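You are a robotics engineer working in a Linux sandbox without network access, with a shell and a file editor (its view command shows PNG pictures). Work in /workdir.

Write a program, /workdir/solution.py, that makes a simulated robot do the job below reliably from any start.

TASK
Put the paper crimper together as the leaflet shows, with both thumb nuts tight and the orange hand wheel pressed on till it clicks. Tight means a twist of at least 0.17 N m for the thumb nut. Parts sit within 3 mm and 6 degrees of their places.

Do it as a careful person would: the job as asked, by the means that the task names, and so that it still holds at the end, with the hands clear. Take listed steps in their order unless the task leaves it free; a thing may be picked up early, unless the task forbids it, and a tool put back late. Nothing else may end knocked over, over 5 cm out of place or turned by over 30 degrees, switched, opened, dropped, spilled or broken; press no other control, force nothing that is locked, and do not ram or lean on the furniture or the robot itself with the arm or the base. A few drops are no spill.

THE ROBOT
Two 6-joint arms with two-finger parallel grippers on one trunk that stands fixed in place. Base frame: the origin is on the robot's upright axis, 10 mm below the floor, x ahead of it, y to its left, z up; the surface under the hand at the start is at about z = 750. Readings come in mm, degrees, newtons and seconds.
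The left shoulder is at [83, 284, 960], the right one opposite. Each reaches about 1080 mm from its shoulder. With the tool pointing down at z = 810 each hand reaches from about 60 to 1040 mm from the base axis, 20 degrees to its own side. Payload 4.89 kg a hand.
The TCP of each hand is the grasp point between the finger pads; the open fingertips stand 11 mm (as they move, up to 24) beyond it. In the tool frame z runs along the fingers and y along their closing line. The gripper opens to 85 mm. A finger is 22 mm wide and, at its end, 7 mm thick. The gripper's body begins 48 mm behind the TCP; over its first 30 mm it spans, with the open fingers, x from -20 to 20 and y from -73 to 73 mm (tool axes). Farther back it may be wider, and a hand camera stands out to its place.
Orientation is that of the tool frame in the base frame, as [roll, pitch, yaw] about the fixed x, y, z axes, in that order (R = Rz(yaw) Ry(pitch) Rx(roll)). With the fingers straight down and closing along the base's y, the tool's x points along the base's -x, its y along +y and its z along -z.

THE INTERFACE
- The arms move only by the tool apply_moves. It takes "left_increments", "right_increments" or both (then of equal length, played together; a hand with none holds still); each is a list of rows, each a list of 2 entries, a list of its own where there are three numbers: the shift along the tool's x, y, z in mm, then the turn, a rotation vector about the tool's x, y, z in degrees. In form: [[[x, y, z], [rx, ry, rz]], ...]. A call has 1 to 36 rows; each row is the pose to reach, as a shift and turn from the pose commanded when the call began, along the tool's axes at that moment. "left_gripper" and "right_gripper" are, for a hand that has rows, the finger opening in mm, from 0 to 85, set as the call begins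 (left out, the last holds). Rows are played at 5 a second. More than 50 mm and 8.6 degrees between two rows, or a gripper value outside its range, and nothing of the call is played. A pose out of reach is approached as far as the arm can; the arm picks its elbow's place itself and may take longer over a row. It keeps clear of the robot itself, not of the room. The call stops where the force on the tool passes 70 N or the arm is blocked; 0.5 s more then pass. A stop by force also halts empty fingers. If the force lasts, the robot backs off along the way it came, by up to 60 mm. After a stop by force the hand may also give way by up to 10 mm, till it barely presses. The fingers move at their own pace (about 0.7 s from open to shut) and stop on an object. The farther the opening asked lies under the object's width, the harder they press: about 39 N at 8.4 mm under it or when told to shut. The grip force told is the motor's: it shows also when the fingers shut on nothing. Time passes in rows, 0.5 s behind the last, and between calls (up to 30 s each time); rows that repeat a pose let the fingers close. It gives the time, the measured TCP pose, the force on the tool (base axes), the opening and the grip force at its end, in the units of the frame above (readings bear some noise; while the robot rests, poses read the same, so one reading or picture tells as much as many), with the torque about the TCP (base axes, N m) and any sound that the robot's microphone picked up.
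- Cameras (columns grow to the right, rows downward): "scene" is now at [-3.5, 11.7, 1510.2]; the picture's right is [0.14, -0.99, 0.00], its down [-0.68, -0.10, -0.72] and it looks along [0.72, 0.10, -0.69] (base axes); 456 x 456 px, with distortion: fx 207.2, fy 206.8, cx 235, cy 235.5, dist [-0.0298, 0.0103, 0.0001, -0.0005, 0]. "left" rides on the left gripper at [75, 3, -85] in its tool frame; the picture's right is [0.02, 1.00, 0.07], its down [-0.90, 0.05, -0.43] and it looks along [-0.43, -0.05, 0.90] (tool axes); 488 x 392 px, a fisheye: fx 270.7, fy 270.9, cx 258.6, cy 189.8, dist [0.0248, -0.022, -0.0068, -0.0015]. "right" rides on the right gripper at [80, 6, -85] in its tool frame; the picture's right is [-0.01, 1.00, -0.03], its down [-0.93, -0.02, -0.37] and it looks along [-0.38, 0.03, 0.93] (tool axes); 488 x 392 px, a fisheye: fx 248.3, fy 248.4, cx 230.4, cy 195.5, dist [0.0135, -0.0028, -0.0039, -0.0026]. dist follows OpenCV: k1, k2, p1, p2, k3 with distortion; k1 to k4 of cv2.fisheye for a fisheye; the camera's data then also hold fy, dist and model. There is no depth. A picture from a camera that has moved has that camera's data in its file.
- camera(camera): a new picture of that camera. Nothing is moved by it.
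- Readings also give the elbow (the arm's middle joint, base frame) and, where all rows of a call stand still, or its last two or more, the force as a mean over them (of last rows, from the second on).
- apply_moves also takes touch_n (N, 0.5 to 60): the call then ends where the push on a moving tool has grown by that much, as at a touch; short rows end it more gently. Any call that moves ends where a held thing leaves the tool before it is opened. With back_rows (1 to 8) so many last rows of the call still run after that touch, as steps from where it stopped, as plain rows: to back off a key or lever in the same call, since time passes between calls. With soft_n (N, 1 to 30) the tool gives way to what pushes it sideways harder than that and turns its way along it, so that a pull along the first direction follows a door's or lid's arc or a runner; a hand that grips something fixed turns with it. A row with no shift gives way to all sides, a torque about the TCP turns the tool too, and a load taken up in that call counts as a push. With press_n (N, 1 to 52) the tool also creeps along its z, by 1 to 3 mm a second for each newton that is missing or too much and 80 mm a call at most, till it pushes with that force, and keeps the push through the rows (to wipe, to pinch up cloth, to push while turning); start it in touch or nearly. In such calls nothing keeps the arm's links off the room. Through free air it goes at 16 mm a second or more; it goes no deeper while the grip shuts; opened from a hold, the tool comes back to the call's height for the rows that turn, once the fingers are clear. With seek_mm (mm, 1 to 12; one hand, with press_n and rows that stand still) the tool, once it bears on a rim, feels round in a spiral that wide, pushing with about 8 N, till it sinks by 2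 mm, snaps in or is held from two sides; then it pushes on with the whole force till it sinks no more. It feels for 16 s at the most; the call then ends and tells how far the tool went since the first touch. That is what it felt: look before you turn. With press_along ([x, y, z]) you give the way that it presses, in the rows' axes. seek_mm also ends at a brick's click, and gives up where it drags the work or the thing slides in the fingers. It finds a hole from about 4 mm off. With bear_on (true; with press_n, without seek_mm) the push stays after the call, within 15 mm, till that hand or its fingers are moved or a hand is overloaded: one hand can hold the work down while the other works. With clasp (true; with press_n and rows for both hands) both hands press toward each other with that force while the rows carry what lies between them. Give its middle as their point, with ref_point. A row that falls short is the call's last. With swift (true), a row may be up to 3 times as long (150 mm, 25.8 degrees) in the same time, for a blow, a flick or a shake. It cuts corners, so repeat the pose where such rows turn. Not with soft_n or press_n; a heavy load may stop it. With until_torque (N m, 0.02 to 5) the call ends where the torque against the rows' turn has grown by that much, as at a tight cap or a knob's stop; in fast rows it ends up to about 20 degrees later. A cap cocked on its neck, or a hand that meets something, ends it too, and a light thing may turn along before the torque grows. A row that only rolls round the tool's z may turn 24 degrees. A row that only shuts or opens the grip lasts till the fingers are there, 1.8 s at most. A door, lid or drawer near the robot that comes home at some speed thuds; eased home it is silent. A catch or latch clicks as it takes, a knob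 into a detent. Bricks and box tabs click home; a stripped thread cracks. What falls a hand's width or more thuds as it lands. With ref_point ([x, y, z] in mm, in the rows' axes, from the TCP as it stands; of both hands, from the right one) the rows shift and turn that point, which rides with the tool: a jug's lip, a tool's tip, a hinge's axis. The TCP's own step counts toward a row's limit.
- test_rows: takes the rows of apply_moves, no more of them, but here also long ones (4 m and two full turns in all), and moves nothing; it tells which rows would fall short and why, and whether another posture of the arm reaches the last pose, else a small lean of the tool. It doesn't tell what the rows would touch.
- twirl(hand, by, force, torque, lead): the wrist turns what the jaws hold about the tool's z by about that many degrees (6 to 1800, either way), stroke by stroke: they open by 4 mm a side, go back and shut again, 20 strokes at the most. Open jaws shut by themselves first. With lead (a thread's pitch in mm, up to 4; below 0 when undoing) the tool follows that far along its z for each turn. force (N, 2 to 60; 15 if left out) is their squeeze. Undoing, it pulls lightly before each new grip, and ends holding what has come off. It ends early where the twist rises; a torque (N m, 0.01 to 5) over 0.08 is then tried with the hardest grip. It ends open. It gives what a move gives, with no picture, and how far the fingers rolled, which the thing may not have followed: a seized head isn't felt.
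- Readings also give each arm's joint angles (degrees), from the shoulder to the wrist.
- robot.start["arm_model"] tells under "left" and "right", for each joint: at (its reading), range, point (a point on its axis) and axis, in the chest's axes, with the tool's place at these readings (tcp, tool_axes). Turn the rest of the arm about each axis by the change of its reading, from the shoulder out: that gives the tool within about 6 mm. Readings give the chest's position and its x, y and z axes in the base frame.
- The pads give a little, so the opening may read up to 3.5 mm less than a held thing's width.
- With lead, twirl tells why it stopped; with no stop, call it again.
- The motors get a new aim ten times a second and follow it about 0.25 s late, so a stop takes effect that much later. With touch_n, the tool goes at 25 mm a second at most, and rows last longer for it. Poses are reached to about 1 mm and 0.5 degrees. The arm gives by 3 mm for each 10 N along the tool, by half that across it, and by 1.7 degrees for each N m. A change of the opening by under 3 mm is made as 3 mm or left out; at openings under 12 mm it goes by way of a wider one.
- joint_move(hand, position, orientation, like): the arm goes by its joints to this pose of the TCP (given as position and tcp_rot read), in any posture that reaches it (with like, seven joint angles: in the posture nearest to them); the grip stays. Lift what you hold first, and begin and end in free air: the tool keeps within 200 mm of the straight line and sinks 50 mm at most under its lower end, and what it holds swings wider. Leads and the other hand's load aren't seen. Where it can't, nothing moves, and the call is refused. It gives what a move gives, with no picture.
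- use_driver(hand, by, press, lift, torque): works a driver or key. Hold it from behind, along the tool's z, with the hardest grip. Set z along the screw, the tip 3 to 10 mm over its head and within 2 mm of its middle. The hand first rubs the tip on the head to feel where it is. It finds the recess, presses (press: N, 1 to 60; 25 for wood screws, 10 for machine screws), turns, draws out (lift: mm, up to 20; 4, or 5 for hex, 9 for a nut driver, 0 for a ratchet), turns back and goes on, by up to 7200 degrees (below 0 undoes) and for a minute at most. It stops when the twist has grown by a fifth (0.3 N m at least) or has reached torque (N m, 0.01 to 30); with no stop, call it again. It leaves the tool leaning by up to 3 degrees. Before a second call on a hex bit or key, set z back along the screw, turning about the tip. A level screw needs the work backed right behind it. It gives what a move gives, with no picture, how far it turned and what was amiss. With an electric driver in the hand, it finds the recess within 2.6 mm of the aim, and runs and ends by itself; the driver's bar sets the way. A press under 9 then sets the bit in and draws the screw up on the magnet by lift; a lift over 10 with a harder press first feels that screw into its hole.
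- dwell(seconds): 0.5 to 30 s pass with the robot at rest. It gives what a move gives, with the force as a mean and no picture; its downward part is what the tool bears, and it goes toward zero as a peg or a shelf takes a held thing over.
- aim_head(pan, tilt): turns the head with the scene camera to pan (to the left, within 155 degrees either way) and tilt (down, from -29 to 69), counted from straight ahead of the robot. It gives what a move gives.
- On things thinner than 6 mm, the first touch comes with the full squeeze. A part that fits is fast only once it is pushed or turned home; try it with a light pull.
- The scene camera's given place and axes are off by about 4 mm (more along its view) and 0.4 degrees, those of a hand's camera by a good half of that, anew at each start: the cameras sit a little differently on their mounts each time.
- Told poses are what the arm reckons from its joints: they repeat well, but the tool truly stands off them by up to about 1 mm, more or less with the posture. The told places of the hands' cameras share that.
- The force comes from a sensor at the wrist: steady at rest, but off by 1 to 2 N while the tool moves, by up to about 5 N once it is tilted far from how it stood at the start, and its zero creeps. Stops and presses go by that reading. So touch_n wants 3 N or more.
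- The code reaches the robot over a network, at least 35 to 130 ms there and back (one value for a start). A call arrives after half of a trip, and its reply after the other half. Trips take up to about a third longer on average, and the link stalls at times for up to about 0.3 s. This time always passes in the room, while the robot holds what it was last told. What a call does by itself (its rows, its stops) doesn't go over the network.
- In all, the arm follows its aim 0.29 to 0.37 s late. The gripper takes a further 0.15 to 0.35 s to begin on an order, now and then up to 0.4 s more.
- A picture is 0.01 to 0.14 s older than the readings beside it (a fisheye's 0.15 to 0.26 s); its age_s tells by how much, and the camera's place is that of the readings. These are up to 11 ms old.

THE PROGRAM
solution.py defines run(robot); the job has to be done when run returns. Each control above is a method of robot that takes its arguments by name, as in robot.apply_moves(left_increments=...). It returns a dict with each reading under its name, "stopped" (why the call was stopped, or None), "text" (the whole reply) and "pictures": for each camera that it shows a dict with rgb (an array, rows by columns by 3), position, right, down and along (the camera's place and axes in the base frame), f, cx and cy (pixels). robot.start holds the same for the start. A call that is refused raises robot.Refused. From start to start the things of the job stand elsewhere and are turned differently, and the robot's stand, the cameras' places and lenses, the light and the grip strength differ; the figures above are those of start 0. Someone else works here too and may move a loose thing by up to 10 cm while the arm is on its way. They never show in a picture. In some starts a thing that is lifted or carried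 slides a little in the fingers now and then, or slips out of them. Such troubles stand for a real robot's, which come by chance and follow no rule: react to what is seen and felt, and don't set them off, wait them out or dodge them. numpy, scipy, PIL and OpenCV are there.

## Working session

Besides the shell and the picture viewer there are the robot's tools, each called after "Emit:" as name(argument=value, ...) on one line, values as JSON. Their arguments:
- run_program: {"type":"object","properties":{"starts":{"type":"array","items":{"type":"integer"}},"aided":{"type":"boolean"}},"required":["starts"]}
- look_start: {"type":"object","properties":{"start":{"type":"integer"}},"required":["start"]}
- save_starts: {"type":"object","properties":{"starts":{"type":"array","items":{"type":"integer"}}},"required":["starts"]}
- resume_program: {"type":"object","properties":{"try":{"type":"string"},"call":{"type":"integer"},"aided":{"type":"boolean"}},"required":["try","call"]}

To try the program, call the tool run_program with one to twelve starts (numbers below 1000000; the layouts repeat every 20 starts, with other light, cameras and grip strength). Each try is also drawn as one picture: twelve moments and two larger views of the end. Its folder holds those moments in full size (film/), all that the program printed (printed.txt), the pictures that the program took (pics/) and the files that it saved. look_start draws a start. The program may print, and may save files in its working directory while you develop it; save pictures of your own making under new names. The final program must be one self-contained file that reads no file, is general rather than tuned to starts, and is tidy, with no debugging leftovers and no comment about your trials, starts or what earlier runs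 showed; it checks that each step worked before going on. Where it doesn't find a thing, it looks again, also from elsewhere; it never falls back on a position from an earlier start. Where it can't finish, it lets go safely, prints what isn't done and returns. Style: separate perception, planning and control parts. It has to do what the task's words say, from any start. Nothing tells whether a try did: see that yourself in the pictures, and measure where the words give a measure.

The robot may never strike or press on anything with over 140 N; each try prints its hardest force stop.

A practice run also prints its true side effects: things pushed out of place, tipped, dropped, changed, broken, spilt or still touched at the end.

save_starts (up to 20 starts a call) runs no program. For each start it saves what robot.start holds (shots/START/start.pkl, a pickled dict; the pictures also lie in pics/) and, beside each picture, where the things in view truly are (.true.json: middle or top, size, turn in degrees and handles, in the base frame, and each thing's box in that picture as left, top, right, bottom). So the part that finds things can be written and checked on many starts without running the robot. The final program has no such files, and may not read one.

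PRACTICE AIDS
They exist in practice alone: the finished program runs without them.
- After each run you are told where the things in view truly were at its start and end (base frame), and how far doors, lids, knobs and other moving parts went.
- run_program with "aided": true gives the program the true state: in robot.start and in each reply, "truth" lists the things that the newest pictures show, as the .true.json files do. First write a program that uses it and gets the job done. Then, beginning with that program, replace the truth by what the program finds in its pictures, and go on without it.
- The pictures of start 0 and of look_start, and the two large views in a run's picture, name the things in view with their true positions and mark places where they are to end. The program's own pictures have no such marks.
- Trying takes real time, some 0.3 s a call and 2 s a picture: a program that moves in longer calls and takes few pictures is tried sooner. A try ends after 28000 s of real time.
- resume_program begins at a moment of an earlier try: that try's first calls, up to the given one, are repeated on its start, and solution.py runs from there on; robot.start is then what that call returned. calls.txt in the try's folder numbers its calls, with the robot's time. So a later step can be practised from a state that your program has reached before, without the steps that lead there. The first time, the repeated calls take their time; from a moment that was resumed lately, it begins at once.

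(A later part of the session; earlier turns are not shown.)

Emit:
run_program(starts=[1,2,3,5,6,7,8,9,11,14,16,19], aided=true)

```text
start 1: the program ran to its end; ended at 88 s after 56 calls; force stops 0; side effects: none; picture: runs/010_start1/film.png
truly, at the start (base frame, mm): brass bearing middle [408.0, -121.0, 756.0], turned -11.0 degrees; brass bearing middle [595.0, 17.0, 756.0], turned -147.0 degrees; white bearing middle [443.0, 209.0, 761.0], turned -28.0 degrees; white bearing middle [616.0, 124.0, 761.0], turned -11.0 degrees; black bearing middle [430.0, 253.0, 757.0], turned 174.0 degrees; black bearing middle [302.0, 4.0, 751.0], turned 127.0 degrees; long roller middle [521.0, 214.0, 765.0], turned -2.0 degrees; short roller middle [588.0, 219.0, 765.0], turned -2.0 degrees; crimper bridge middle [575.0, -209.0, 760.0], turned -109.0 degrees; feed plate middle [479.0, -181.0, 761.0], turned 80.0 degrees; hand wheel middle [374.0, -293.0, 759.0], turned 85.0 degrees; thumb nut middle [417.0, -228.0, 756.0], turned 54.0 degrees; thumb nut middle [399.0, -13.0, 756.0], turned -173.0 degrees; crimper frame middle [496.0, 1.0, 797.0], turned -92.0 degrees; leaflet middle [771.0, -83.0, 871.0], turned -87.0 degrees; blue project board middle [471.0, 2.0, 752.0], turned -92.0 degrees
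truly, at the end (base frame, mm): brass bearing middle [408.0, -121.0, 756.0], turned -11.0 degrees; brass bearing middle [595.0, 17.0, 756.0], turned -147.0 degrees; white bearing middle [443.0, 209.0, 761.0], turned -28.0 degrees; white bearing middle [616.0, 124.0, 761.0], turned -11.0 degrees; black bearing middle [430.0, 253.0, 757.0], turned 174.0 degrees; black bearing middle [302.0, 4.0, 751.0], turned 126.0 degrees; long roller middle [521.0, 214.0, 765.0], turned -2.0 degrees; short roller middle [588.0, 219.0, 765.0], turned -2.0 degrees; crimper bridge middle [575.0, -209.0, 760.0], turned -109.0 degrees; feed plate middle [479.0, -181.0, 761.0], turned 80.0 degrees; hand wheel middle [374.0, -293.0, 759.0], turned 85.0 degrees; thumb nut middle [417.0, -228.0, 756.0], turned 54.0 degrees; thumb nut middle [399.0, -13.0, 756.0], turned -173.0 degrees; crimper frame middle [496.0, 1.0, 797.0], turned -92.0 degrees; blue project board middle [471.0, 2.0, 752.0], turned -92.0 degrees
touch -0.04558620949831038 [-0.3  0.7  2.9]
touch -0.16569209166743804 [-0.4 -0.8  3.3]
[509.38   0.76 749.09] 0.9614187153689392 [[ 0.14  2.79  0.48  0.26  0.08 -0.06]
 [-1.43  1.08 -0.96  0.08  0.19 -0.08]] [[-0.01  0.04  0.  ]
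 [ 0.01 -0.04 -0.  ]] [0.72 0.65 0.71 0.75 0.72 0.7  0.79 0.78 0.74 0.78 0.71 0.74]

start 2: the program ran to its end; ended at 91 s after 56 calls; force stops 0; side effects: none; picture: runs/010_start2/film.png
truly, at the start (base frame, mm): brass bearing middle [531.0, 191.0, 755.0], turned -129.0 degrees; brass bearing middle [517.0, 106.0, 755.0], turned 82.0 degrees; white bearing middle [583.0, 103.0, 760.0], turned 71.0 degrees; white bearing middle [579.0, 139.0, 760.0], turned 84.0 degrees; black bearing middle [705.0, -131.0, 756.0], turned 100.0 degrees; black bearing middle [434.0, 114.0, 756.0], turned -123.0 degrees; long roller middle [621.0, 162.0, 763.0], turned 1.0 degrees; short roller middle [699.0, 181.0, 759.0], turned 151.0 degrees; crimper bridge middle [685.0, -286.0, 759.0], turned 85.0 degrees; feed plate middle [602.0, -244.0, 760.0], turned 127.0 degrees; hand wheel middle [502.0, -178.0, 758.0], turned -76.0 degrees; thumb nut middle [555.0, -154.0, 755.0], turned -57.0 degrees; thumb nut middle [448.0, -96.0, 755.0], turned 55.0 degrees; crimper frame middle [606.0, -48.0, 795.0], turned -89.0 degrees; blue project board middle [582.0, -48.0, 751.0], turned -89.0 degrees; leaflet middle [891.0, -97.0, 870.0], turned -90.0 degrees
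truly, at the end (base frame, mm): brass bearing middle [531.0, 191.0, 755.0], turned -129.0 degrees; brass bearing middle [517.0, 106.0, 755.0], turned 82.0 degrees; white bearing middle [583.0, 103.0, 760.0], turned 71.0 degrees; white bearing middle [579.0, 139.0, 760.0], turned 84.0 degrees; black bearing middle [705.0, -131.0, 756.0], turned 100.0 degrees; black bearing middle [434.0, 114.0, 756.0], turned -123.0 degrees; long roller middle [621.0, 162.0, 763.0], turned 1.0 degrees; short roller middle [699.0, 181.0, 759.0], turned 151.0 degrees; crimper bridge middle [685.0, -286.0, 759.0], turned 85.0 degrees; feed plate middle [602.0, -244.0, 760.0], turned 127.0 degrees; hand wheel middle [502.0, -178.0, 758.0], turned -76.0 degrees; thumb nut middle [555.0, -154.0, 755.0], turned -57.0 degrees; thumb nut middle [448.0, -96.0, 755.0], turned 55.0 degrees; crimper frame middle [606.0, -48.0, 795.0], turned -89.0 degrees; blue project board middle [582.0, -48.0, 751.0], turned -89.0 degrees
touch 0.14689715804945536 [0.4 0.6 3. ]
touch -0.19025833235787104 [ 0.2 -0.3  3.3]
[619.94 -47.55 747.8 ] 0.9480730401612564 [[-0.67  1.39  0.12  0.2   0.23  0.02]
 [-1.25 -0.25 -1.03  0.04  0.1   0.04]] [[-0.05 -0.19  0.  ]
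 [ 0.05  0.19 -0.  ]] [0.71 0.64 0.72 0.71 0.68 0.69 0.75 0.76 0.74 0.78 0.71 0.75]

start 3: the program ran to its end; ended at 83 s after 56 calls; force stops 0; side effects: none; picture: runs/010_start3/film.png
truly, at the start (base frame, mm): brass bearing middle [506.0, 146.0, 763.0], turned -69.0 degrees; brass bearing middle [406.0, -49.0, 763.0], turned 159.0 degrees; white bearing middle [669.0, 4.0, 768.0], turned -128.0 degrees; white bearing middle [465.0, -109.0, 768.0], turned 88.0 degrees; black bearing middle [647.0, -170.0, 764.0], turned -143.0 degrees; black bearing middle [389.0, 103.0, 760.0], turned 112.0 degrees; long roller middle [595.0, 104.0, 772.0], turned -3.0 degrees; short roller middle [663.0, 109.0, 768.0], turned -150.0 degrees; crimper bridge middle [618.0, -325.0, 766.0], turned -132.0 degrees; feed plate middle [549.0, -291.0, 769.0], turned -96.0 degrees; hand wheel middle [409.0, -201.0, 766.0], turned -172.0 degrees; thumb nut middle [472.0, -299.0, 763.0], turned -46.0 degrees; thumb nut middle [461.0, -376.0, 763.0], turned 4.0 degrees; crimper frame middle [568.0, -109.0, 805.0], turned -93.0 degrees; blue project board middle [543.0, -108.0, 759.0], turned -93.0 degrees; leaflet middle [854.0, -104.0, 878.0], turned -105.0 degrees
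truly, at the end (base frame, mm): brass bearing middle [506.0, 146.0, 763.0], turned -69.0 degrees; brass bearing middle [406.0, -49.0, 763.0], turned 159.0 degrees; white bearing middle [669.0, 4.0, 768.0], turned -128.0 degrees; white bearing middle [465.0, -109.0, 768.0], turned 88.0 degrees; black bearing middle [647.0, -170.0, 764.0], turned -143.0 degrees; black bearing middle [389.0, 103.0, 760.0], turned 112.0 degrees; long roller middle [595.0, 104.0, 772.0], turned -3.0 degrees; short roller middle [663.0, 109.0, 768.0], turned -150.0 degrees; crimper bridge middle [618.0, -325.0, 766.0], turned -132.0 degrees; feed plate middle [549.0, -291.0, 769.0], turned -96.0 degrees; hand wheel middle [409.0, -201.0, 766.0], turned -172.0 degrees; thumb nut middle [472.0, -299.0, 763.0], turned -46.0 degrees; thumb nut middle [461.0, -376.0, 763.0], turned 4.0 degrees; crimper frame middle [568.0, -109.0, 805.0], turned -93.0 degrees; blue project board middle [543.0, -108.0, 759.0], turned -93.0 degrees
touch 0.2583272546506805 [-0.3 -0.4  2.9]
touch -0.002831810625821163 [-0.7  0.3  3.8]
[ 581.24 -109.11  757.14] 0.9493295817970114 [[ 1.33  1.34 -0.74  0.22  0.12  0.03]
 [-0.    0.82 -3.53  0.    0.35 -0.11]] [[ 0.1  -0.19  0.  ]
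 [-0.1   0.19 -0.  ]] [0.76 0.7  0.76 0.8  0.76 0.74 0.74 0.75 0.76 0.8  0.68 0.75]

start 5: the program ran to its end; ended at 86 s after 56 calls; force stops 0; side effects: none; picture: runs/010_start5/film.png
truly, at the start (base frame, mm): brass bearing middle [471.0, 263.0, 764.0], turned 20.0 degrees; brass bearing middle [389.0, 261.0, 764.0], turned -122.0 degrees; white bearing middle [466.0, 12.0, 769.0], turned -160.0 degrees; white bearing middle [439.0, 219.0, 769.0], turned -92.0 degrees; black bearing middle [438.0, -146.0, 765.0], turned -3.0 degrees; black bearing middle [484.0, 203.0, 765.0], turned -119.0 degrees; long roller middle [551.0, 210.0, 768.0], turned -1.0 degrees; short roller middle [638.0, 212.0, 772.0], turned 178.0 degrees; crimper bridge middle [620.0, -249.0, 768.0], turned -90.0 degrees; feed plate middle [528.0, -201.0, 769.0], turned -95.0 degrees; hand wheel middle [378.0, -20.0, 767.0], turned 155.0 degrees; thumb nut middle [522.0, -114.0, 764.0], turned 63.0 degrees; thumb nut middle [637.0, -104.0, 764.0], turned -110.0 degrees; crimper frame middle [544.0, -13.0, 806.0], turned -92.0 degrees; blue project board middle [518.0, -13.0, 759.0], turned -92.0 degrees; leaflet middle [831.0, -39.0, 877.0], turned -86.0 degrees
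truly, at the end (base frame, mm): brass bearing middle [471.0, 263.0, 764.0], turned 20.0 degrees; brass bearing middle [389.0, 261.0, 764.0], turned -122.0 degrees; white bearing middle [466.0, 12.0, 769.0], turned -160.0 degrees; white bearing middle [439.0, 219.0, 769.0], turned -92.0 degrees; black bearing middle [438.0, -146.0, 765.0], turned -3.0 degrees; black bearing middle [484.0, 203.0, 765.0], turned -119.0 degrees; long roller middle [551.0, 210.0, 768.0], turned -1.0 degrees; short roller middle [638.0, 212.0, 772.0], turned 178.0 degrees; crimper bridge middle [620.0, -249.0, 768.0], turned -90.0 degrees; feed plate middle [528.0, -201.0, 769.0], turned -95.0 degrees; hand wheel middle [378.0, -20.0, 767.0], turned 155.0 degrees; thumb nut middle [522.0, -114.0, 764.0], turned 63.0 degrees; thumb nut middle [637.0, -104.0, 764.0], turned -110.0 degrees; crimper frame middle [544.0, -13.0, 806.0], turned -92.0 degrees; blue project board middle [518.0, -13.0, 759.0], turned -92.0 degrees
touch -0.12149538870778542 [-0.7 -0.6  2.4]
touch 0.35257113537795703 [-0.3 -0.7  3. ]
[558.46 -13.33 756.54] 0.9983347142467732 [[ 0.38  1.1  -2.81  0.1   0.16 -0.05]
 [-3.68  1.11  0.59  0.13  0.28 -0.13]] [[ 0.19  0.11  0.35]
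 [-0.19 -0.11 -0.35]] [0.66 0.62 0.72 0.68 0.69 0.7  0.75 0.78 0.8  0.8  0.75 0.77]

start 6: the program ran to its end; ended at 83 s after 56 calls; force stops 0; side effects: none; picture: runs/010_start6/film.png
truly, at the start (base frame, mm): brass bearing middle [479.0, 2.0, 756.0], turned -119.0 degrees; brass bearing middle [481.0, -74.0, 756.0], turned -53.0 degrees; white bearing middle [557.0, 56.0, 761.0], turned -54.0 degrees; white bearing middle [462.0, 137.0, 761.0], turned 40.0 degrees; black bearing middle [515.0, -105.0, 757.0], turned 65.0 degrees; black bearing middle [577.0, 155.0, 757.0], turned 73.0 degrees; long roller middle [645.0, 97.0, 765.0], turned -4.0 degrees; short roller middle [728.0, 76.0, 760.0], turned 50.0 degrees; crimper bridge middle [666.0, -345.0, 760.0], turned 77.0 degrees; feed plate middle [580.0, -327.0, 761.0], turned -89.0 degrees; hand wheel middle [501.0, -181.0, 759.0], turned 72.0 degrees; thumb nut middle [576.0, -220.0, 756.0], turned 19.0 degrees; thumb nut middle [686.0, -225.0, 756.0], turned -39.0 degrees; crimper frame middle [610.0, -123.0, 799.0], turned -94.0 degrees; blue project board middle [584.0, -121.0, 751.0], turned -94.0 degrees; leaflet middle [890.0, -136.0, 870.0], turned -99.0 degrees
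truly, at the end (base frame, mm): brass bearing middle [479.0, 2.0, 756.0], turned -119.0 degrees; brass bearing middle [481.0, -74.0, 756.0], turned -53.0 degrees; white bearing middle [557.0, 56.0, 761.0], turned -54.0 degrees; white bearing middle [462.0, 137.0, 761.0], turned 40.0 degrees; black bearing middle [515.0, -105.0, 757.0], turned 65.0 degrees; black bearing middle [577.0, 155.0, 757.0], turned 73.0 degrees; long roller middle [645.0, 97.0, 765.0], turned -4.0 degrees; short roller middle [728.0, 76.0, 760.0], turned 50.0 degrees; crimper bridge middle [666.0, -345.0, 760.0], turned 77.0 degrees; feed plate middle [580.0, -327.0, 761.0], turned -89.0 degrees; hand wheel middle [501.0, -181.0, 759.0], turned 72.0 degrees; thumb nut middle [576.0, -220.0, 756.0], turned 19.0 degrees; thumb nut middle [686.0, -225.0, 756.0], turned -39.0 degrees; crimper frame middle [610.0, -123.0, 799.0], turned -94.0 degrees; blue project board middle [584.0, -121.0, 751.0], turned -94.0 degrees
touch -0.28621579892705995 [ 0.  -0.3  2.4]
touch -0.42407059529080016 [-1.6 -0.1  2.7]
[ 624.61 -123.92  749.21] 0.9957559496748366 [[-1.12  2.48 -1.79  0.06  0.21  0.21]
 [-1.23  2.61 -0.49  0.04  0.39  0.12]] [[ 0.14 -0.19 -0.2 ]
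 [-0.14  0.19  0.2 ]] [0.72 0.71 0.75 0.78 0.74 0.73 0.77 0.77 0.76 0.75 0.72 0.78]

start 7: the program ran to its end; ended at 89 s after 56 calls; force stops 0; side effects: none; picture: runs/010_start7/film.png
truly, at the start (base frame, mm): brass bearing middle [457.0, 243.0, 757.0], turned 120.0 degrees; brass bearing middle [388.0, -97.0, 757.0], turned 105.0 degrees; white bearing middle [374.0, 85.0, 762.0], turned -112.0 degrees; white bearing middle [602.0, -28.0, 762.0], turned 14.0 degrees; black bearing middle [579.0, 89.0, 758.0], turned 3.0 degrees; black bearing middle [342.0, -20.0, 758.0], turned -102.0 degrees; long roller middle [524.0, 215.0, 763.0], turned 10.0 degrees; short roller middle [628.0, 189.0, 762.0], turned -145.0 degrees; crimper bridge middle [606.0, -269.0, 761.0], turned -81.0 degrees; feed plate middle [506.0, -213.0, 763.0], turned 111.0 degrees; hand wheel middle [533.0, -276.0, 760.0], turned -62.0 degrees; thumb nut middle [611.0, -130.0, 757.0], turned 62.0 degrees; thumb nut middle [407.0, -326.0, 757.0], turned 11.0 degrees; leaflet middle [781.0, 40.0, 871.0], turned -86.0 degrees; crimper frame middle [520.0, -26.0, 799.0], turned -91.0 degrees; blue project board middle [495.0, -25.0, 753.0], turned -91.0 degrees
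truly, at the end (base frame, mm): brass bearing middle [457.0, 243.0, 757.0], turned 120.0 degrees; brass bearing middle [388.0, -97.0, 757.0], turned 105.0 degrees; white bearing middle [374.0, 85.0, 762.0], turned -112.0 degrees; white bearing middle [602.0, -28.0, 762.0], turned 14.0 degrees; black bearing middle [579.0, 89.0, 758.0], turned 3.0 degrees; black bearing middle [342.0, -20.0, 758.0], turned -102.0 degrees; long roller middle [524.0, 215.0, 763.0], turned 10.0 degrees; short roller middle [628.0, 189.0, 762.0], turned -145.0 degrees; crimper bridge middle [606.0, -269.0, 761.0], turned -81.0 degrees; feed plate middle [506.0, -213.0, 763.0], turned 111.0 degrees; hand wheel middle [533.0, -276.0, 760.0], turned -62.0 degrees; thumb nut middle [611.0, -130.0, 757.0], turned 62.0 degrees; thumb nut middle [407.0, -326.0, 757.0], turned 11.0 degrees; crimper frame middle [520.0, -26.0, 799.0], turned -91.0 degrees; blue project board middle [495.0, -25.0, 753.0], turned -91.0 degrees
touch 0.02164284473906264 [-0.9  0.2  3.3]
touch 0.5225983263217131 [-0.2  0.3  3. ]
[533.98 -25.59 749.74] 0.9972296696602422 [[ 1.82  3.01 -0.71  0.04  0.38 -0.03]
 [-0.74 -0.82 -2.37  0.11  0.03  0.01]] [[ 0.31  0.04  0.4 ]
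 [-0.31 -0.04 -0.4 ]] [0.77 0.72 0.77 0.82 0.78 0.76 0.75 0.74 0.78 0.81 0.73 0.78]

start 8: the program ran to its end; ended at 88 s after 56 calls; force stops 0; side effects: none; picture: runs/010_start8/film.png
truly, at the start (base frame, mm): brass bearing middle [512.0, 290.0, 751.0], turned -50.0 degrees; brass bearing middle [454.0, 42.0, 751.0], turned -136.0 degrees; white bearing middle [669.0, 4.0, 756.0], turned -78.0 degrees; white bearing middle [700.0, 148.0, 756.0], turned 3.0 degrees; black bearing middle [438.0, -95.0, 752.0], turned -129.0 degrees; black bearing middle [383.0, 276.0, 747.0], turned -98.0 degrees; long roller middle [592.0, 217.0, 759.0], turned 3.0 degrees; short roller middle [659.0, 227.0, 759.0], turned 3.0 degrees; crimper bridge middle [675.0, -243.0, 755.0], turned -109.0 degrees; feed plate middle [581.0, -196.0, 756.0], turned 96.0 degrees; hand wheel middle [597.0, -310.0, 754.0], turned 65.0 degrees; thumb nut middle [467.0, -232.0, 751.0], turned -133.0 degrees; thumb nut middle [511.0, -214.0, 751.0], turned -135.0 degrees; leaflet middle [852.0, -87.0, 865.0], turned -85.0 degrees; crimper frame middle [585.0, 1.0, 792.0], turned -87.0 degrees; blue project board middle [560.0, 0.0, 746.0], turned -87.0 degrees
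truly, at the end (base frame, mm): brass bearing middle [512.0, 290.0, 751.0], turned -50.0 degrees; brass bearing middle [454.0, 42.0, 751.0], turned -136.0 degrees; white bearing middle [669.0, 4.0, 756.0], turned -78.0 degrees; white bearing middle [700.0, 148.0, 756.0], turned 3.0 degrees; black bearing middle [438.0, -95.0, 752.0], turned -129.0 degrees; black bearing middle [383.0, 276.0, 747.0], turned -98.0 degrees; long roller middle [592.0, 217.0, 759.0], turned 3.0 degrees; short roller middle [659.0, 227.0, 759.0], turned 3.0 degrees; crimper bridge middle [675.0, -243.0, 755.0], turned -109.0 degrees; feed plate middle [581.0, -196.0, 756.0], turned 96.0 degrees; hand wheel middle [597.0, -310.0, 754.0], turned 65.0 degrees; thumb nut middle [467.0, -232.0, 751.0], turned -133.0 degrees; thumb nut middle [511.0, -214.0, 751.0], turned -135.0 degrees; crimper frame middle [585.0, 1.0, 792.0], turned -87.0 degrees; blue project board middle [560.0, 0.0, 746.0], turned -87.0 degrees
touch 0.35549345461242865 [-0.2  1.   3.3]
touch -0.42123307659949205 [-0.7 -0.3  2.8]
[598.58   1.65 743.8 ] 0.9674934438285062 [[-0.41 -2.49 -2.52 -0.03 -0.06  0.21]
 [ 0.7   0.35 -0.75  0.26  0.41  0.11]] [[-0.28 -0.02 -0.5 ]
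 [ 0.28  0.02  0.5 ]] [0.8  0.73 0.77 0.8  0.73 0.75 0.76 0.73 0.74 0.77 0.68 0.75]

start 9: the program ran to its end; ended at 93 s after 56 calls; force stops 0; side effects: none; picture: runs/010_start9/film.png
truly, at the start (base frame, mm): brass bearing middle [459.0, 100.0, 764.0], turned 52.0 degrees; brass bearing middle [505.0, 210.0, 764.0], turned -58.0 degrees; white bearing middle [540.0, -106.0, 769.0], turned -178.0 degrees; white bearing middle [421.0, 150.0, 769.0], turned 44.0 degrees; black bearing middle [473.0, 296.0, 765.0], turned 102.0 degrees; black bearing middle [354.0, 46.0, 754.0], turned 20.0 degrees; long roller middle [575.0, 234.0, 772.0], turned 1.0 degrees; short roller middle [643.0, 243.0, 772.0], turned -179.0 degrees; crimper bridge middle [648.0, -223.0, 768.0], turned 118.0 degrees; feed plate middle [559.0, -185.0, 769.0], turned 84.0 degrees; hand wheel middle [477.0, -258.0, 767.0], turned 60.0 degrees; thumb nut middle [477.0, -19.0, 764.0], turned 167.0 degrees; thumb nut middle [451.0, -127.0, 764.0], turned -122.0 degrees; leaflet middle [831.0, -59.0, 878.0], turned -93.0 degrees; crimper frame middle [561.0, 16.0, 805.0], turned -89.0 degrees; blue project board middle [536.0, 16.0, 759.0], turned -89.0 degrees
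truly, at the end (base frame, mm): brass bearing middle [459.0, 100.0, 764.0], turned 52.0 degrees; brass bearing middle [505.0, 210.0, 764.0], turned -58.0 degrees; white bearing middle [540.0, -106.0, 769.0], turned -178.0 degrees; white bearing middle [421.0, 150.0, 769.0], turned 44.0 degrees; black bearing middle [473.0, 296.0, 765.0], turned 102.0 degrees; black bearing middle [354.0, 46.0, 754.0], turned 20.0 degrees; long roller middle [575.0, 234.0, 772.0], turned 1.0 degrees; short roller middle [643.0, 243.0, 772.0], turned -179.0 degrees; crimper bridge middle [648.0, -223.0, 768.0], turned 118.0 degrees; feed plate middle [559.0, -185.0, 769.0], turned 84.0 degrees; hand wheel middle [477.0, -258.0, 767.0], turned 60.0 degrees; thumb nut middle [477.0, -19.0, 764.0], turned 167.0 degrees; thumb nut middle [451.0, -127.0, 764.0], turned -122.0 degrees; crimper frame middle [561.0, 16.0, 805.0], turned -89.0 degrees; blue project board middle [536.0, 16.0, 759.0], turned -89.0 degrees
touch -0.004896690617215427 [-0.1  1.   2. ]
touch -0.17276477971324766 [-0.6  0.   3.8]
[575.02  16.55 756.91] 0.9782181559734839 [[-3.27  0.06 -0.69 -0.04  0.2   0.22]
 [ 0.49  1.94 -1.69  0.42  0.35  0.11]] [[-0.03  0.24 -0.1 ]
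 [ 0.03 -0.24  0.1 ]] [0.69 0.7  0.74 0.79 0.72 0.75 0.75 0.75 0.77 0.79 0.7  0.73]

start 11: the program ran to its end; ended at 89 s after 56 calls; force stops 0; side effects: none; picture: runs/010_start11/film.png
truly, at the start (base frame, mm): brass bearing middle [455.0, 272.0, 765.0], turned -109.0 degrees; brass bearing middle [360.0, -70.0, 765.0], turned -119.0 degrees; white bearing middle [351.0, 43.0, 770.0], turned -137.0 degrees; white bearing middle [438.0, 189.0, 770.0], turned -156.0 degrees; black bearing middle [346.0, 151.0, 766.0], turned 167.0 degrees; black bearing middle [314.0, 251.0, 760.0], turned 88.0 degrees; long roller middle [524.0, 234.0, 773.0], turned -2.0 degrees; short roller middle [594.0, 240.0, 769.0], turned -142.0 degrees; crimper bridge middle [569.0, -227.0, 769.0], turned 39.0 degrees; feed plate middle [483.0, -170.0, 770.0], turned -95.0 degrees; hand wheel middle [427.0, -283.0, 768.0], turned 141.0 degrees; thumb nut middle [394.0, 115.0, 765.0], turned -44.0 degrees; thumb nut middle [401.0, 72.0, 765.0], turned -146.0 degrees; leaflet middle [784.0, 14.0, 879.0], turned -90.0 degrees; crimper frame middle [500.0, 16.0, 807.0], turned -92.0 degrees; blue project board middle [474.0, 17.0, 760.0], turned -92.0 degrees
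truly, at the end (base frame, mm): brass bearing middle [455.0, 272.0, 765.0], turned -109.0 degrees; brass bearing middle [360.0, -70.0, 765.0], turned -119.0 degrees; white bearing middle [351.0, 43.0, 770.0], turned -137.0 degrees; white bearing middle [438.0, 189.0, 770.0], turned -156.0 degrees; black bearing middle [346.0, 151.0, 766.0], turned 167.0 degrees; black bearing middle [314.0, 251.0, 760.0], turned 88.0 degrees; long roller middle [524.0, 234.0, 773.0], turned -2.0 degrees; short roller middle [594.0, 240.0, 769.0], turned -142.0 degrees; crimper bridge middle [569.0, -227.0, 769.0], turned 39.0 degrees; feed plate middle [483.0, -170.0, 770.0], turned -95.0 degrees; hand wheel middle [427.0, -283.0, 768.0], turned 141.0 degrees; thumb nut middle [394.0, 115.0, 765.0], turned -44.0 degrees; thumb nut middle [401.0, 72.0, 765.0], turned -146.0 degrees; crimper frame middle [500.0, 16.0, 807.0], turned -92.0 degrees; blue project board middle [474.0, 17.0, 760.0], turned -92.0 degrees
touch 0.05133224490782595 [-0.5  0.1  3.1]
touch 0.05655006398455953 [ 0.  -0.6  2.8]
[513.46  16.11 757.98] 0.9777709833074537 [[-0.55  0.29 -2.32  0.26  0.18 -0.  ]
 [-0.68  2.39 -0.37  0.18  0.03 -0.11]] [[ 0.33  0.04  0.05]
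 [-0.33 -0.04 -0.05]] [0.75 0.7  0.73 0.76 0.76 0.75 0.7  0.7  0.69 0.72 0.67 0.7 ]

start 14: the program ran to its end; ended at 87 s after 56 calls; force stops 0; side effects: none; picture: runs/010_start14/film.png
truly, at the start (base frame, mm): brass bearing middle [350.0, 54.0, 754.0], turned -29.0 degrees; brass bearing middle [365.0, -81.0, 754.0], turned 20.0 degrees; white bearing middle [471.0, 320.0, 759.0], turned -30.0 degrees; white bearing middle [389.0, 13.0, 759.0], turned 10.0 degrees; black bearing middle [621.0, 170.0, 755.0], turned -151.0 degrees; black bearing middle [467.0, -83.0, 755.0], turned 95.0 degrees; long roller middle [522.0, 258.0, 759.0], turned 7.0 degrees; short roller middle [609.0, 269.0, 763.0], turned -180.0 degrees; crimper bridge middle [603.0, -193.0, 757.0], turned 36.0 degrees; feed plate middle [515.0, -136.0, 760.0], turned -93.0 degrees; hand wheel middle [457.0, -195.0, 757.0], turned -49.0 degrees; thumb nut middle [439.0, 87.0, 754.0], turned -36.0 degrees; thumb nut middle [358.0, -140.0, 754.0], turned -96.0 degrees; leaflet middle [810.0, 28.0, 869.0], turned -98.0 degrees; crimper frame middle [525.0, 47.0, 796.0], turned -90.0 degrees; blue project board middle [500.0, 47.0, 750.0], turned -90.0 degrees
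truly, at the end (base frame, mm): brass bearing middle [350.0, 54.0, 754.0], turned -29.0 degrees; brass bearing middle [365.0, -81.0, 754.0], turned 20.0 degrees; white bearing middle [471.0, 320.0, 759.0], turned -30.0 degrees; white bearing middle [389.0, 13.0, 759.0], turned 10.0 degrees; black bearing middle [621.0, 170.0, 755.0], turned -151.0 degrees; black bearing middle [467.0, -83.0, 755.0], turned 95.0 degrees; long roller middle [522.0, 258.0, 759.0], turned 7.0 degrees; short roller middle [609.0, 269.0, 763.0], turned -180.0 degrees; crimper bridge middle [603.0, -193.0, 757.0], turned 36.0 degrees; feed plate middle [515.0, -136.0, 760.0], turned -93.0 degrees; hand wheel middle [457.0, -195.0, 757.0], turned -49.0 degrees; thumb nut middle [439.0, 87.0, 754.0], turned -36.0 degrees; thumb nut middle [358.0, -140.0, 754.0], turned -96.0 degrees; crimper frame middle [525.0, 47.0, 796.0], turned -90.0 degrees; blue project board middle [500.0, 47.0, 750.0], turned -90.0 degrees
touch 0.03131553681691912 [-0.3 -0.4  2.7]
touch -0.11198278503707115 [-0.3 -0.3  2.6]
[538.34  47.43 747.2 ] 0.9590229120623538 [[-0.31  1.76 -1.23  0.32  0.01 -0.16]
 [ 0.53  2.57 -0.11 -0.02  0.31 -0.04]] [[ 0.23 -0.09  0.  ]
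 [-0.23  0.09 -0.  ]] [0.64 0.59 0.73 0.71 0.69 0.7  0.68 0.69 0.73 0.73 0.64 0.72]

start 16: the program ran to its end; ended at 84 s after 56 calls; force stops 0; side effects: none; picture: runs/010_start16/film.png
truly, at the start (base frame, mm): brass bearing middle [577.0, 189.0, 750.0], turned -31.0 degrees; brass bearing middle [549.0, 25.0, 750.0], turned -100.0 degrees; white bearing middle [499.0, 114.0, 755.0], turned -64.0 degrees; white bearing middle [590.0, 50.0, 755.0], turned 0.0 degrees; black bearing middle [483.0, -1.0, 751.0], turned 11.0 degrees; black bearing middle [463.0, -46.0, 747.0], turned -60.0 degrees; long roller middle [661.0, 126.0, 758.0], turned 1.0 degrees; short roller middle [736.0, 129.0, 754.0], turned -41.0 degrees; crimper bridge middle [731.0, -304.0, 754.0], turned -87.0 degrees; feed plate middle [650.0, -257.0, 755.0], turned -104.0 degrees; hand wheel middle [524.0, -368.0, 753.0], turned -134.0 degrees; thumb nut middle [510.0, -107.0, 750.0], turned 79.0 degrees; thumb nut middle [492.0, -276.0, 750.0], turned 124.0 degrees; crimper frame middle [648.0, -84.0, 790.0], turned -89.0 degrees; blue project board middle [623.0, -84.0, 746.0], turned -89.0 degrees; leaflet middle [925.0, -96.0, 865.0], turned -92.0 degrees
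truly, at the end (base frame, mm): brass bearing middle [577.0, 189.0, 750.0], turned -31.0 degrees; brass bearing middle [549.0, 25.0, 750.0], turned -100.0 degrees; white bearing middle [499.0, 114.0, 755.0], turned -64.0 degrees; white bearing middle [590.0, 50.0, 755.0], turned 0.0 degrees; black bearing middle [483.0, -1.0, 751.0], turned 11.0 degrees; black bearing middle [462.0, -46.0, 747.0], turned -60.0 degrees; long roller middle [661.0, 126.0, 758.0], turned 1.0 degrees; short roller middle [736.0, 129.0, 754.0], turned -41.0 degrees; crimper bridge middle [731.0, -304.0, 754.0], turned -87.0 degrees; feed plate middle [650.0, -257.0, 755.0], turned -104.0 degrees; hand wheel middle [524.0, -368.0, 753.0], turned -134.0 degrees; thumb nut middle [510.0, -107.0, 750.0], turned 79.0 degrees; thumb nut middle [492.0, -276.0, 750.0], turned 124.0 degrees; crimper frame middle [648.0, -84.0, 790.0], turned -89.0 degrees; blue project board middle [623.0, -84.0, 746.0], turned -89.0 degrees
touch -0.010957144126905405 [-0.2  0.2  2.5]
touch 0.10325777667549119 [-0.1 -0.1  3.7]
[660.84 -82.8  743.39] 0.9342431863056289 [[ 0.08  1.04 -3.42  0.02 -0.17  0.2 ]
 [-0.11 -0.5   1.29  0.26  0.42 -0.05]] [[ 0.18 -0.37  0.25]
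 [-0.18  0.37 -0.25]] [0.76 0.73 0.77 0.77 0.78 0.75 0.81 0.79 0.78 0.78 0.75 0.74]

start 19: the program ran to its end; ended at 93 s after 56 calls; force stops 0; side effects: none; picture: runs/010_start19/film.png
truly, at the start (base frame, mm): brass bearing middle [388.0, 203.0, 756.0], turned -140.0 degrees; brass bearing middle [347.0, 73.0, 756.0], turned 136.0 degrees; white bearing middle [399.0, -149.0, 761.0], turned 94.0 degrees; white bearing middle [394.0, 10.0, 761.0], turned 12.0 degrees; black bearing middle [417.0, 73.0, 757.0], turned 165.0 degrees; black bearing middle [343.0, 282.0, 746.0], turned 147.0 degrees; long roller middle [493.0, 153.0, 765.0], turned 2.0 degrees; short roller middle [557.0, 163.0, 761.0], turned 155.0 degrees; crimper bridge middle [569.0, -253.0, 760.0], turned 103.0 degrees; feed plate middle [482.0, -229.0, 762.0], turned -91.0 degrees; hand wheel middle [482.0, -369.0, 750.0], turned -117.0 degrees; thumb nut middle [374.0, -231.0, 756.0], turned 159.0 degrees; thumb nut middle [412.0, -313.0, 756.0], turned 162.0 degrees; leaflet middle [743.0, -100.0, 872.0], turned -85.0 degrees; crimper frame middle [485.0, -53.0, 796.0], turned -88.0 degrees; blue project board middle [461.0, -54.0, 752.0], turned -88.0 degrees
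truly, at the end (base frame, mm): brass bearing middle [388.0, 203.0, 756.0], turned -140.0 degrees; brass bearing middle [347.0, 73.0, 756.0], turned 136.0 degrees; white bearing middle [399.0, -149.0, 761.0], turned 94.0 degrees; white bearing middle [394.0, 10.0, 761.0], turned 12.0 degrees; black bearing middle [417.0, 73.0, 757.0], turned 165.0 degrees; black bearing middle [343.0, 282.0, 746.0], turned 147.0 degrees; long roller middle [493.0, 153.0, 765.0], turned 2.0 degrees; short roller middle [557.0, 163.0, 761.0], turned 155.0 degrees; crimper bridge middle [569.0, -253.0, 760.0], turned 103.0 degrees; feed plate middle [482.0, -229.0, 762.0], turned -91.0 degrees; hand wheel middle [482.0, -369.0, 750.0], turned -117.0 degrees; thumb nut middle [374.0, -231.0, 756.0], turned 159.0 degrees; thumb nut middle [412.0, -313.0, 756.0], turned 162.0 degrees; crimper frame middle [485.0, -53.0, 796.0], turned -88.0 degrees; blue project board middle [461.0, -54.0, 752.0], turned -88.0 degrees
touch -0.27218324815964934 [-0.1 -0.2  2.8]
touch -0.5191302413322774 [-0.6 -0.3  3.3]
[498.03 -53.05 749.88] 0.9192131608375266 [[-2.92  2.81 -2.24 -0.01  0.09  0.08]
 [ 0.84  0.4   1.17  0.26  0.36  0.1 ]] [[ 0.45 -0.3  -0.25]
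 [-0.45  0.3   0.25]] [0.74 0.71 0.74 0.79 0.75 0.76 0.78 0.74 0.71 0.78 0.71 0.75]
```

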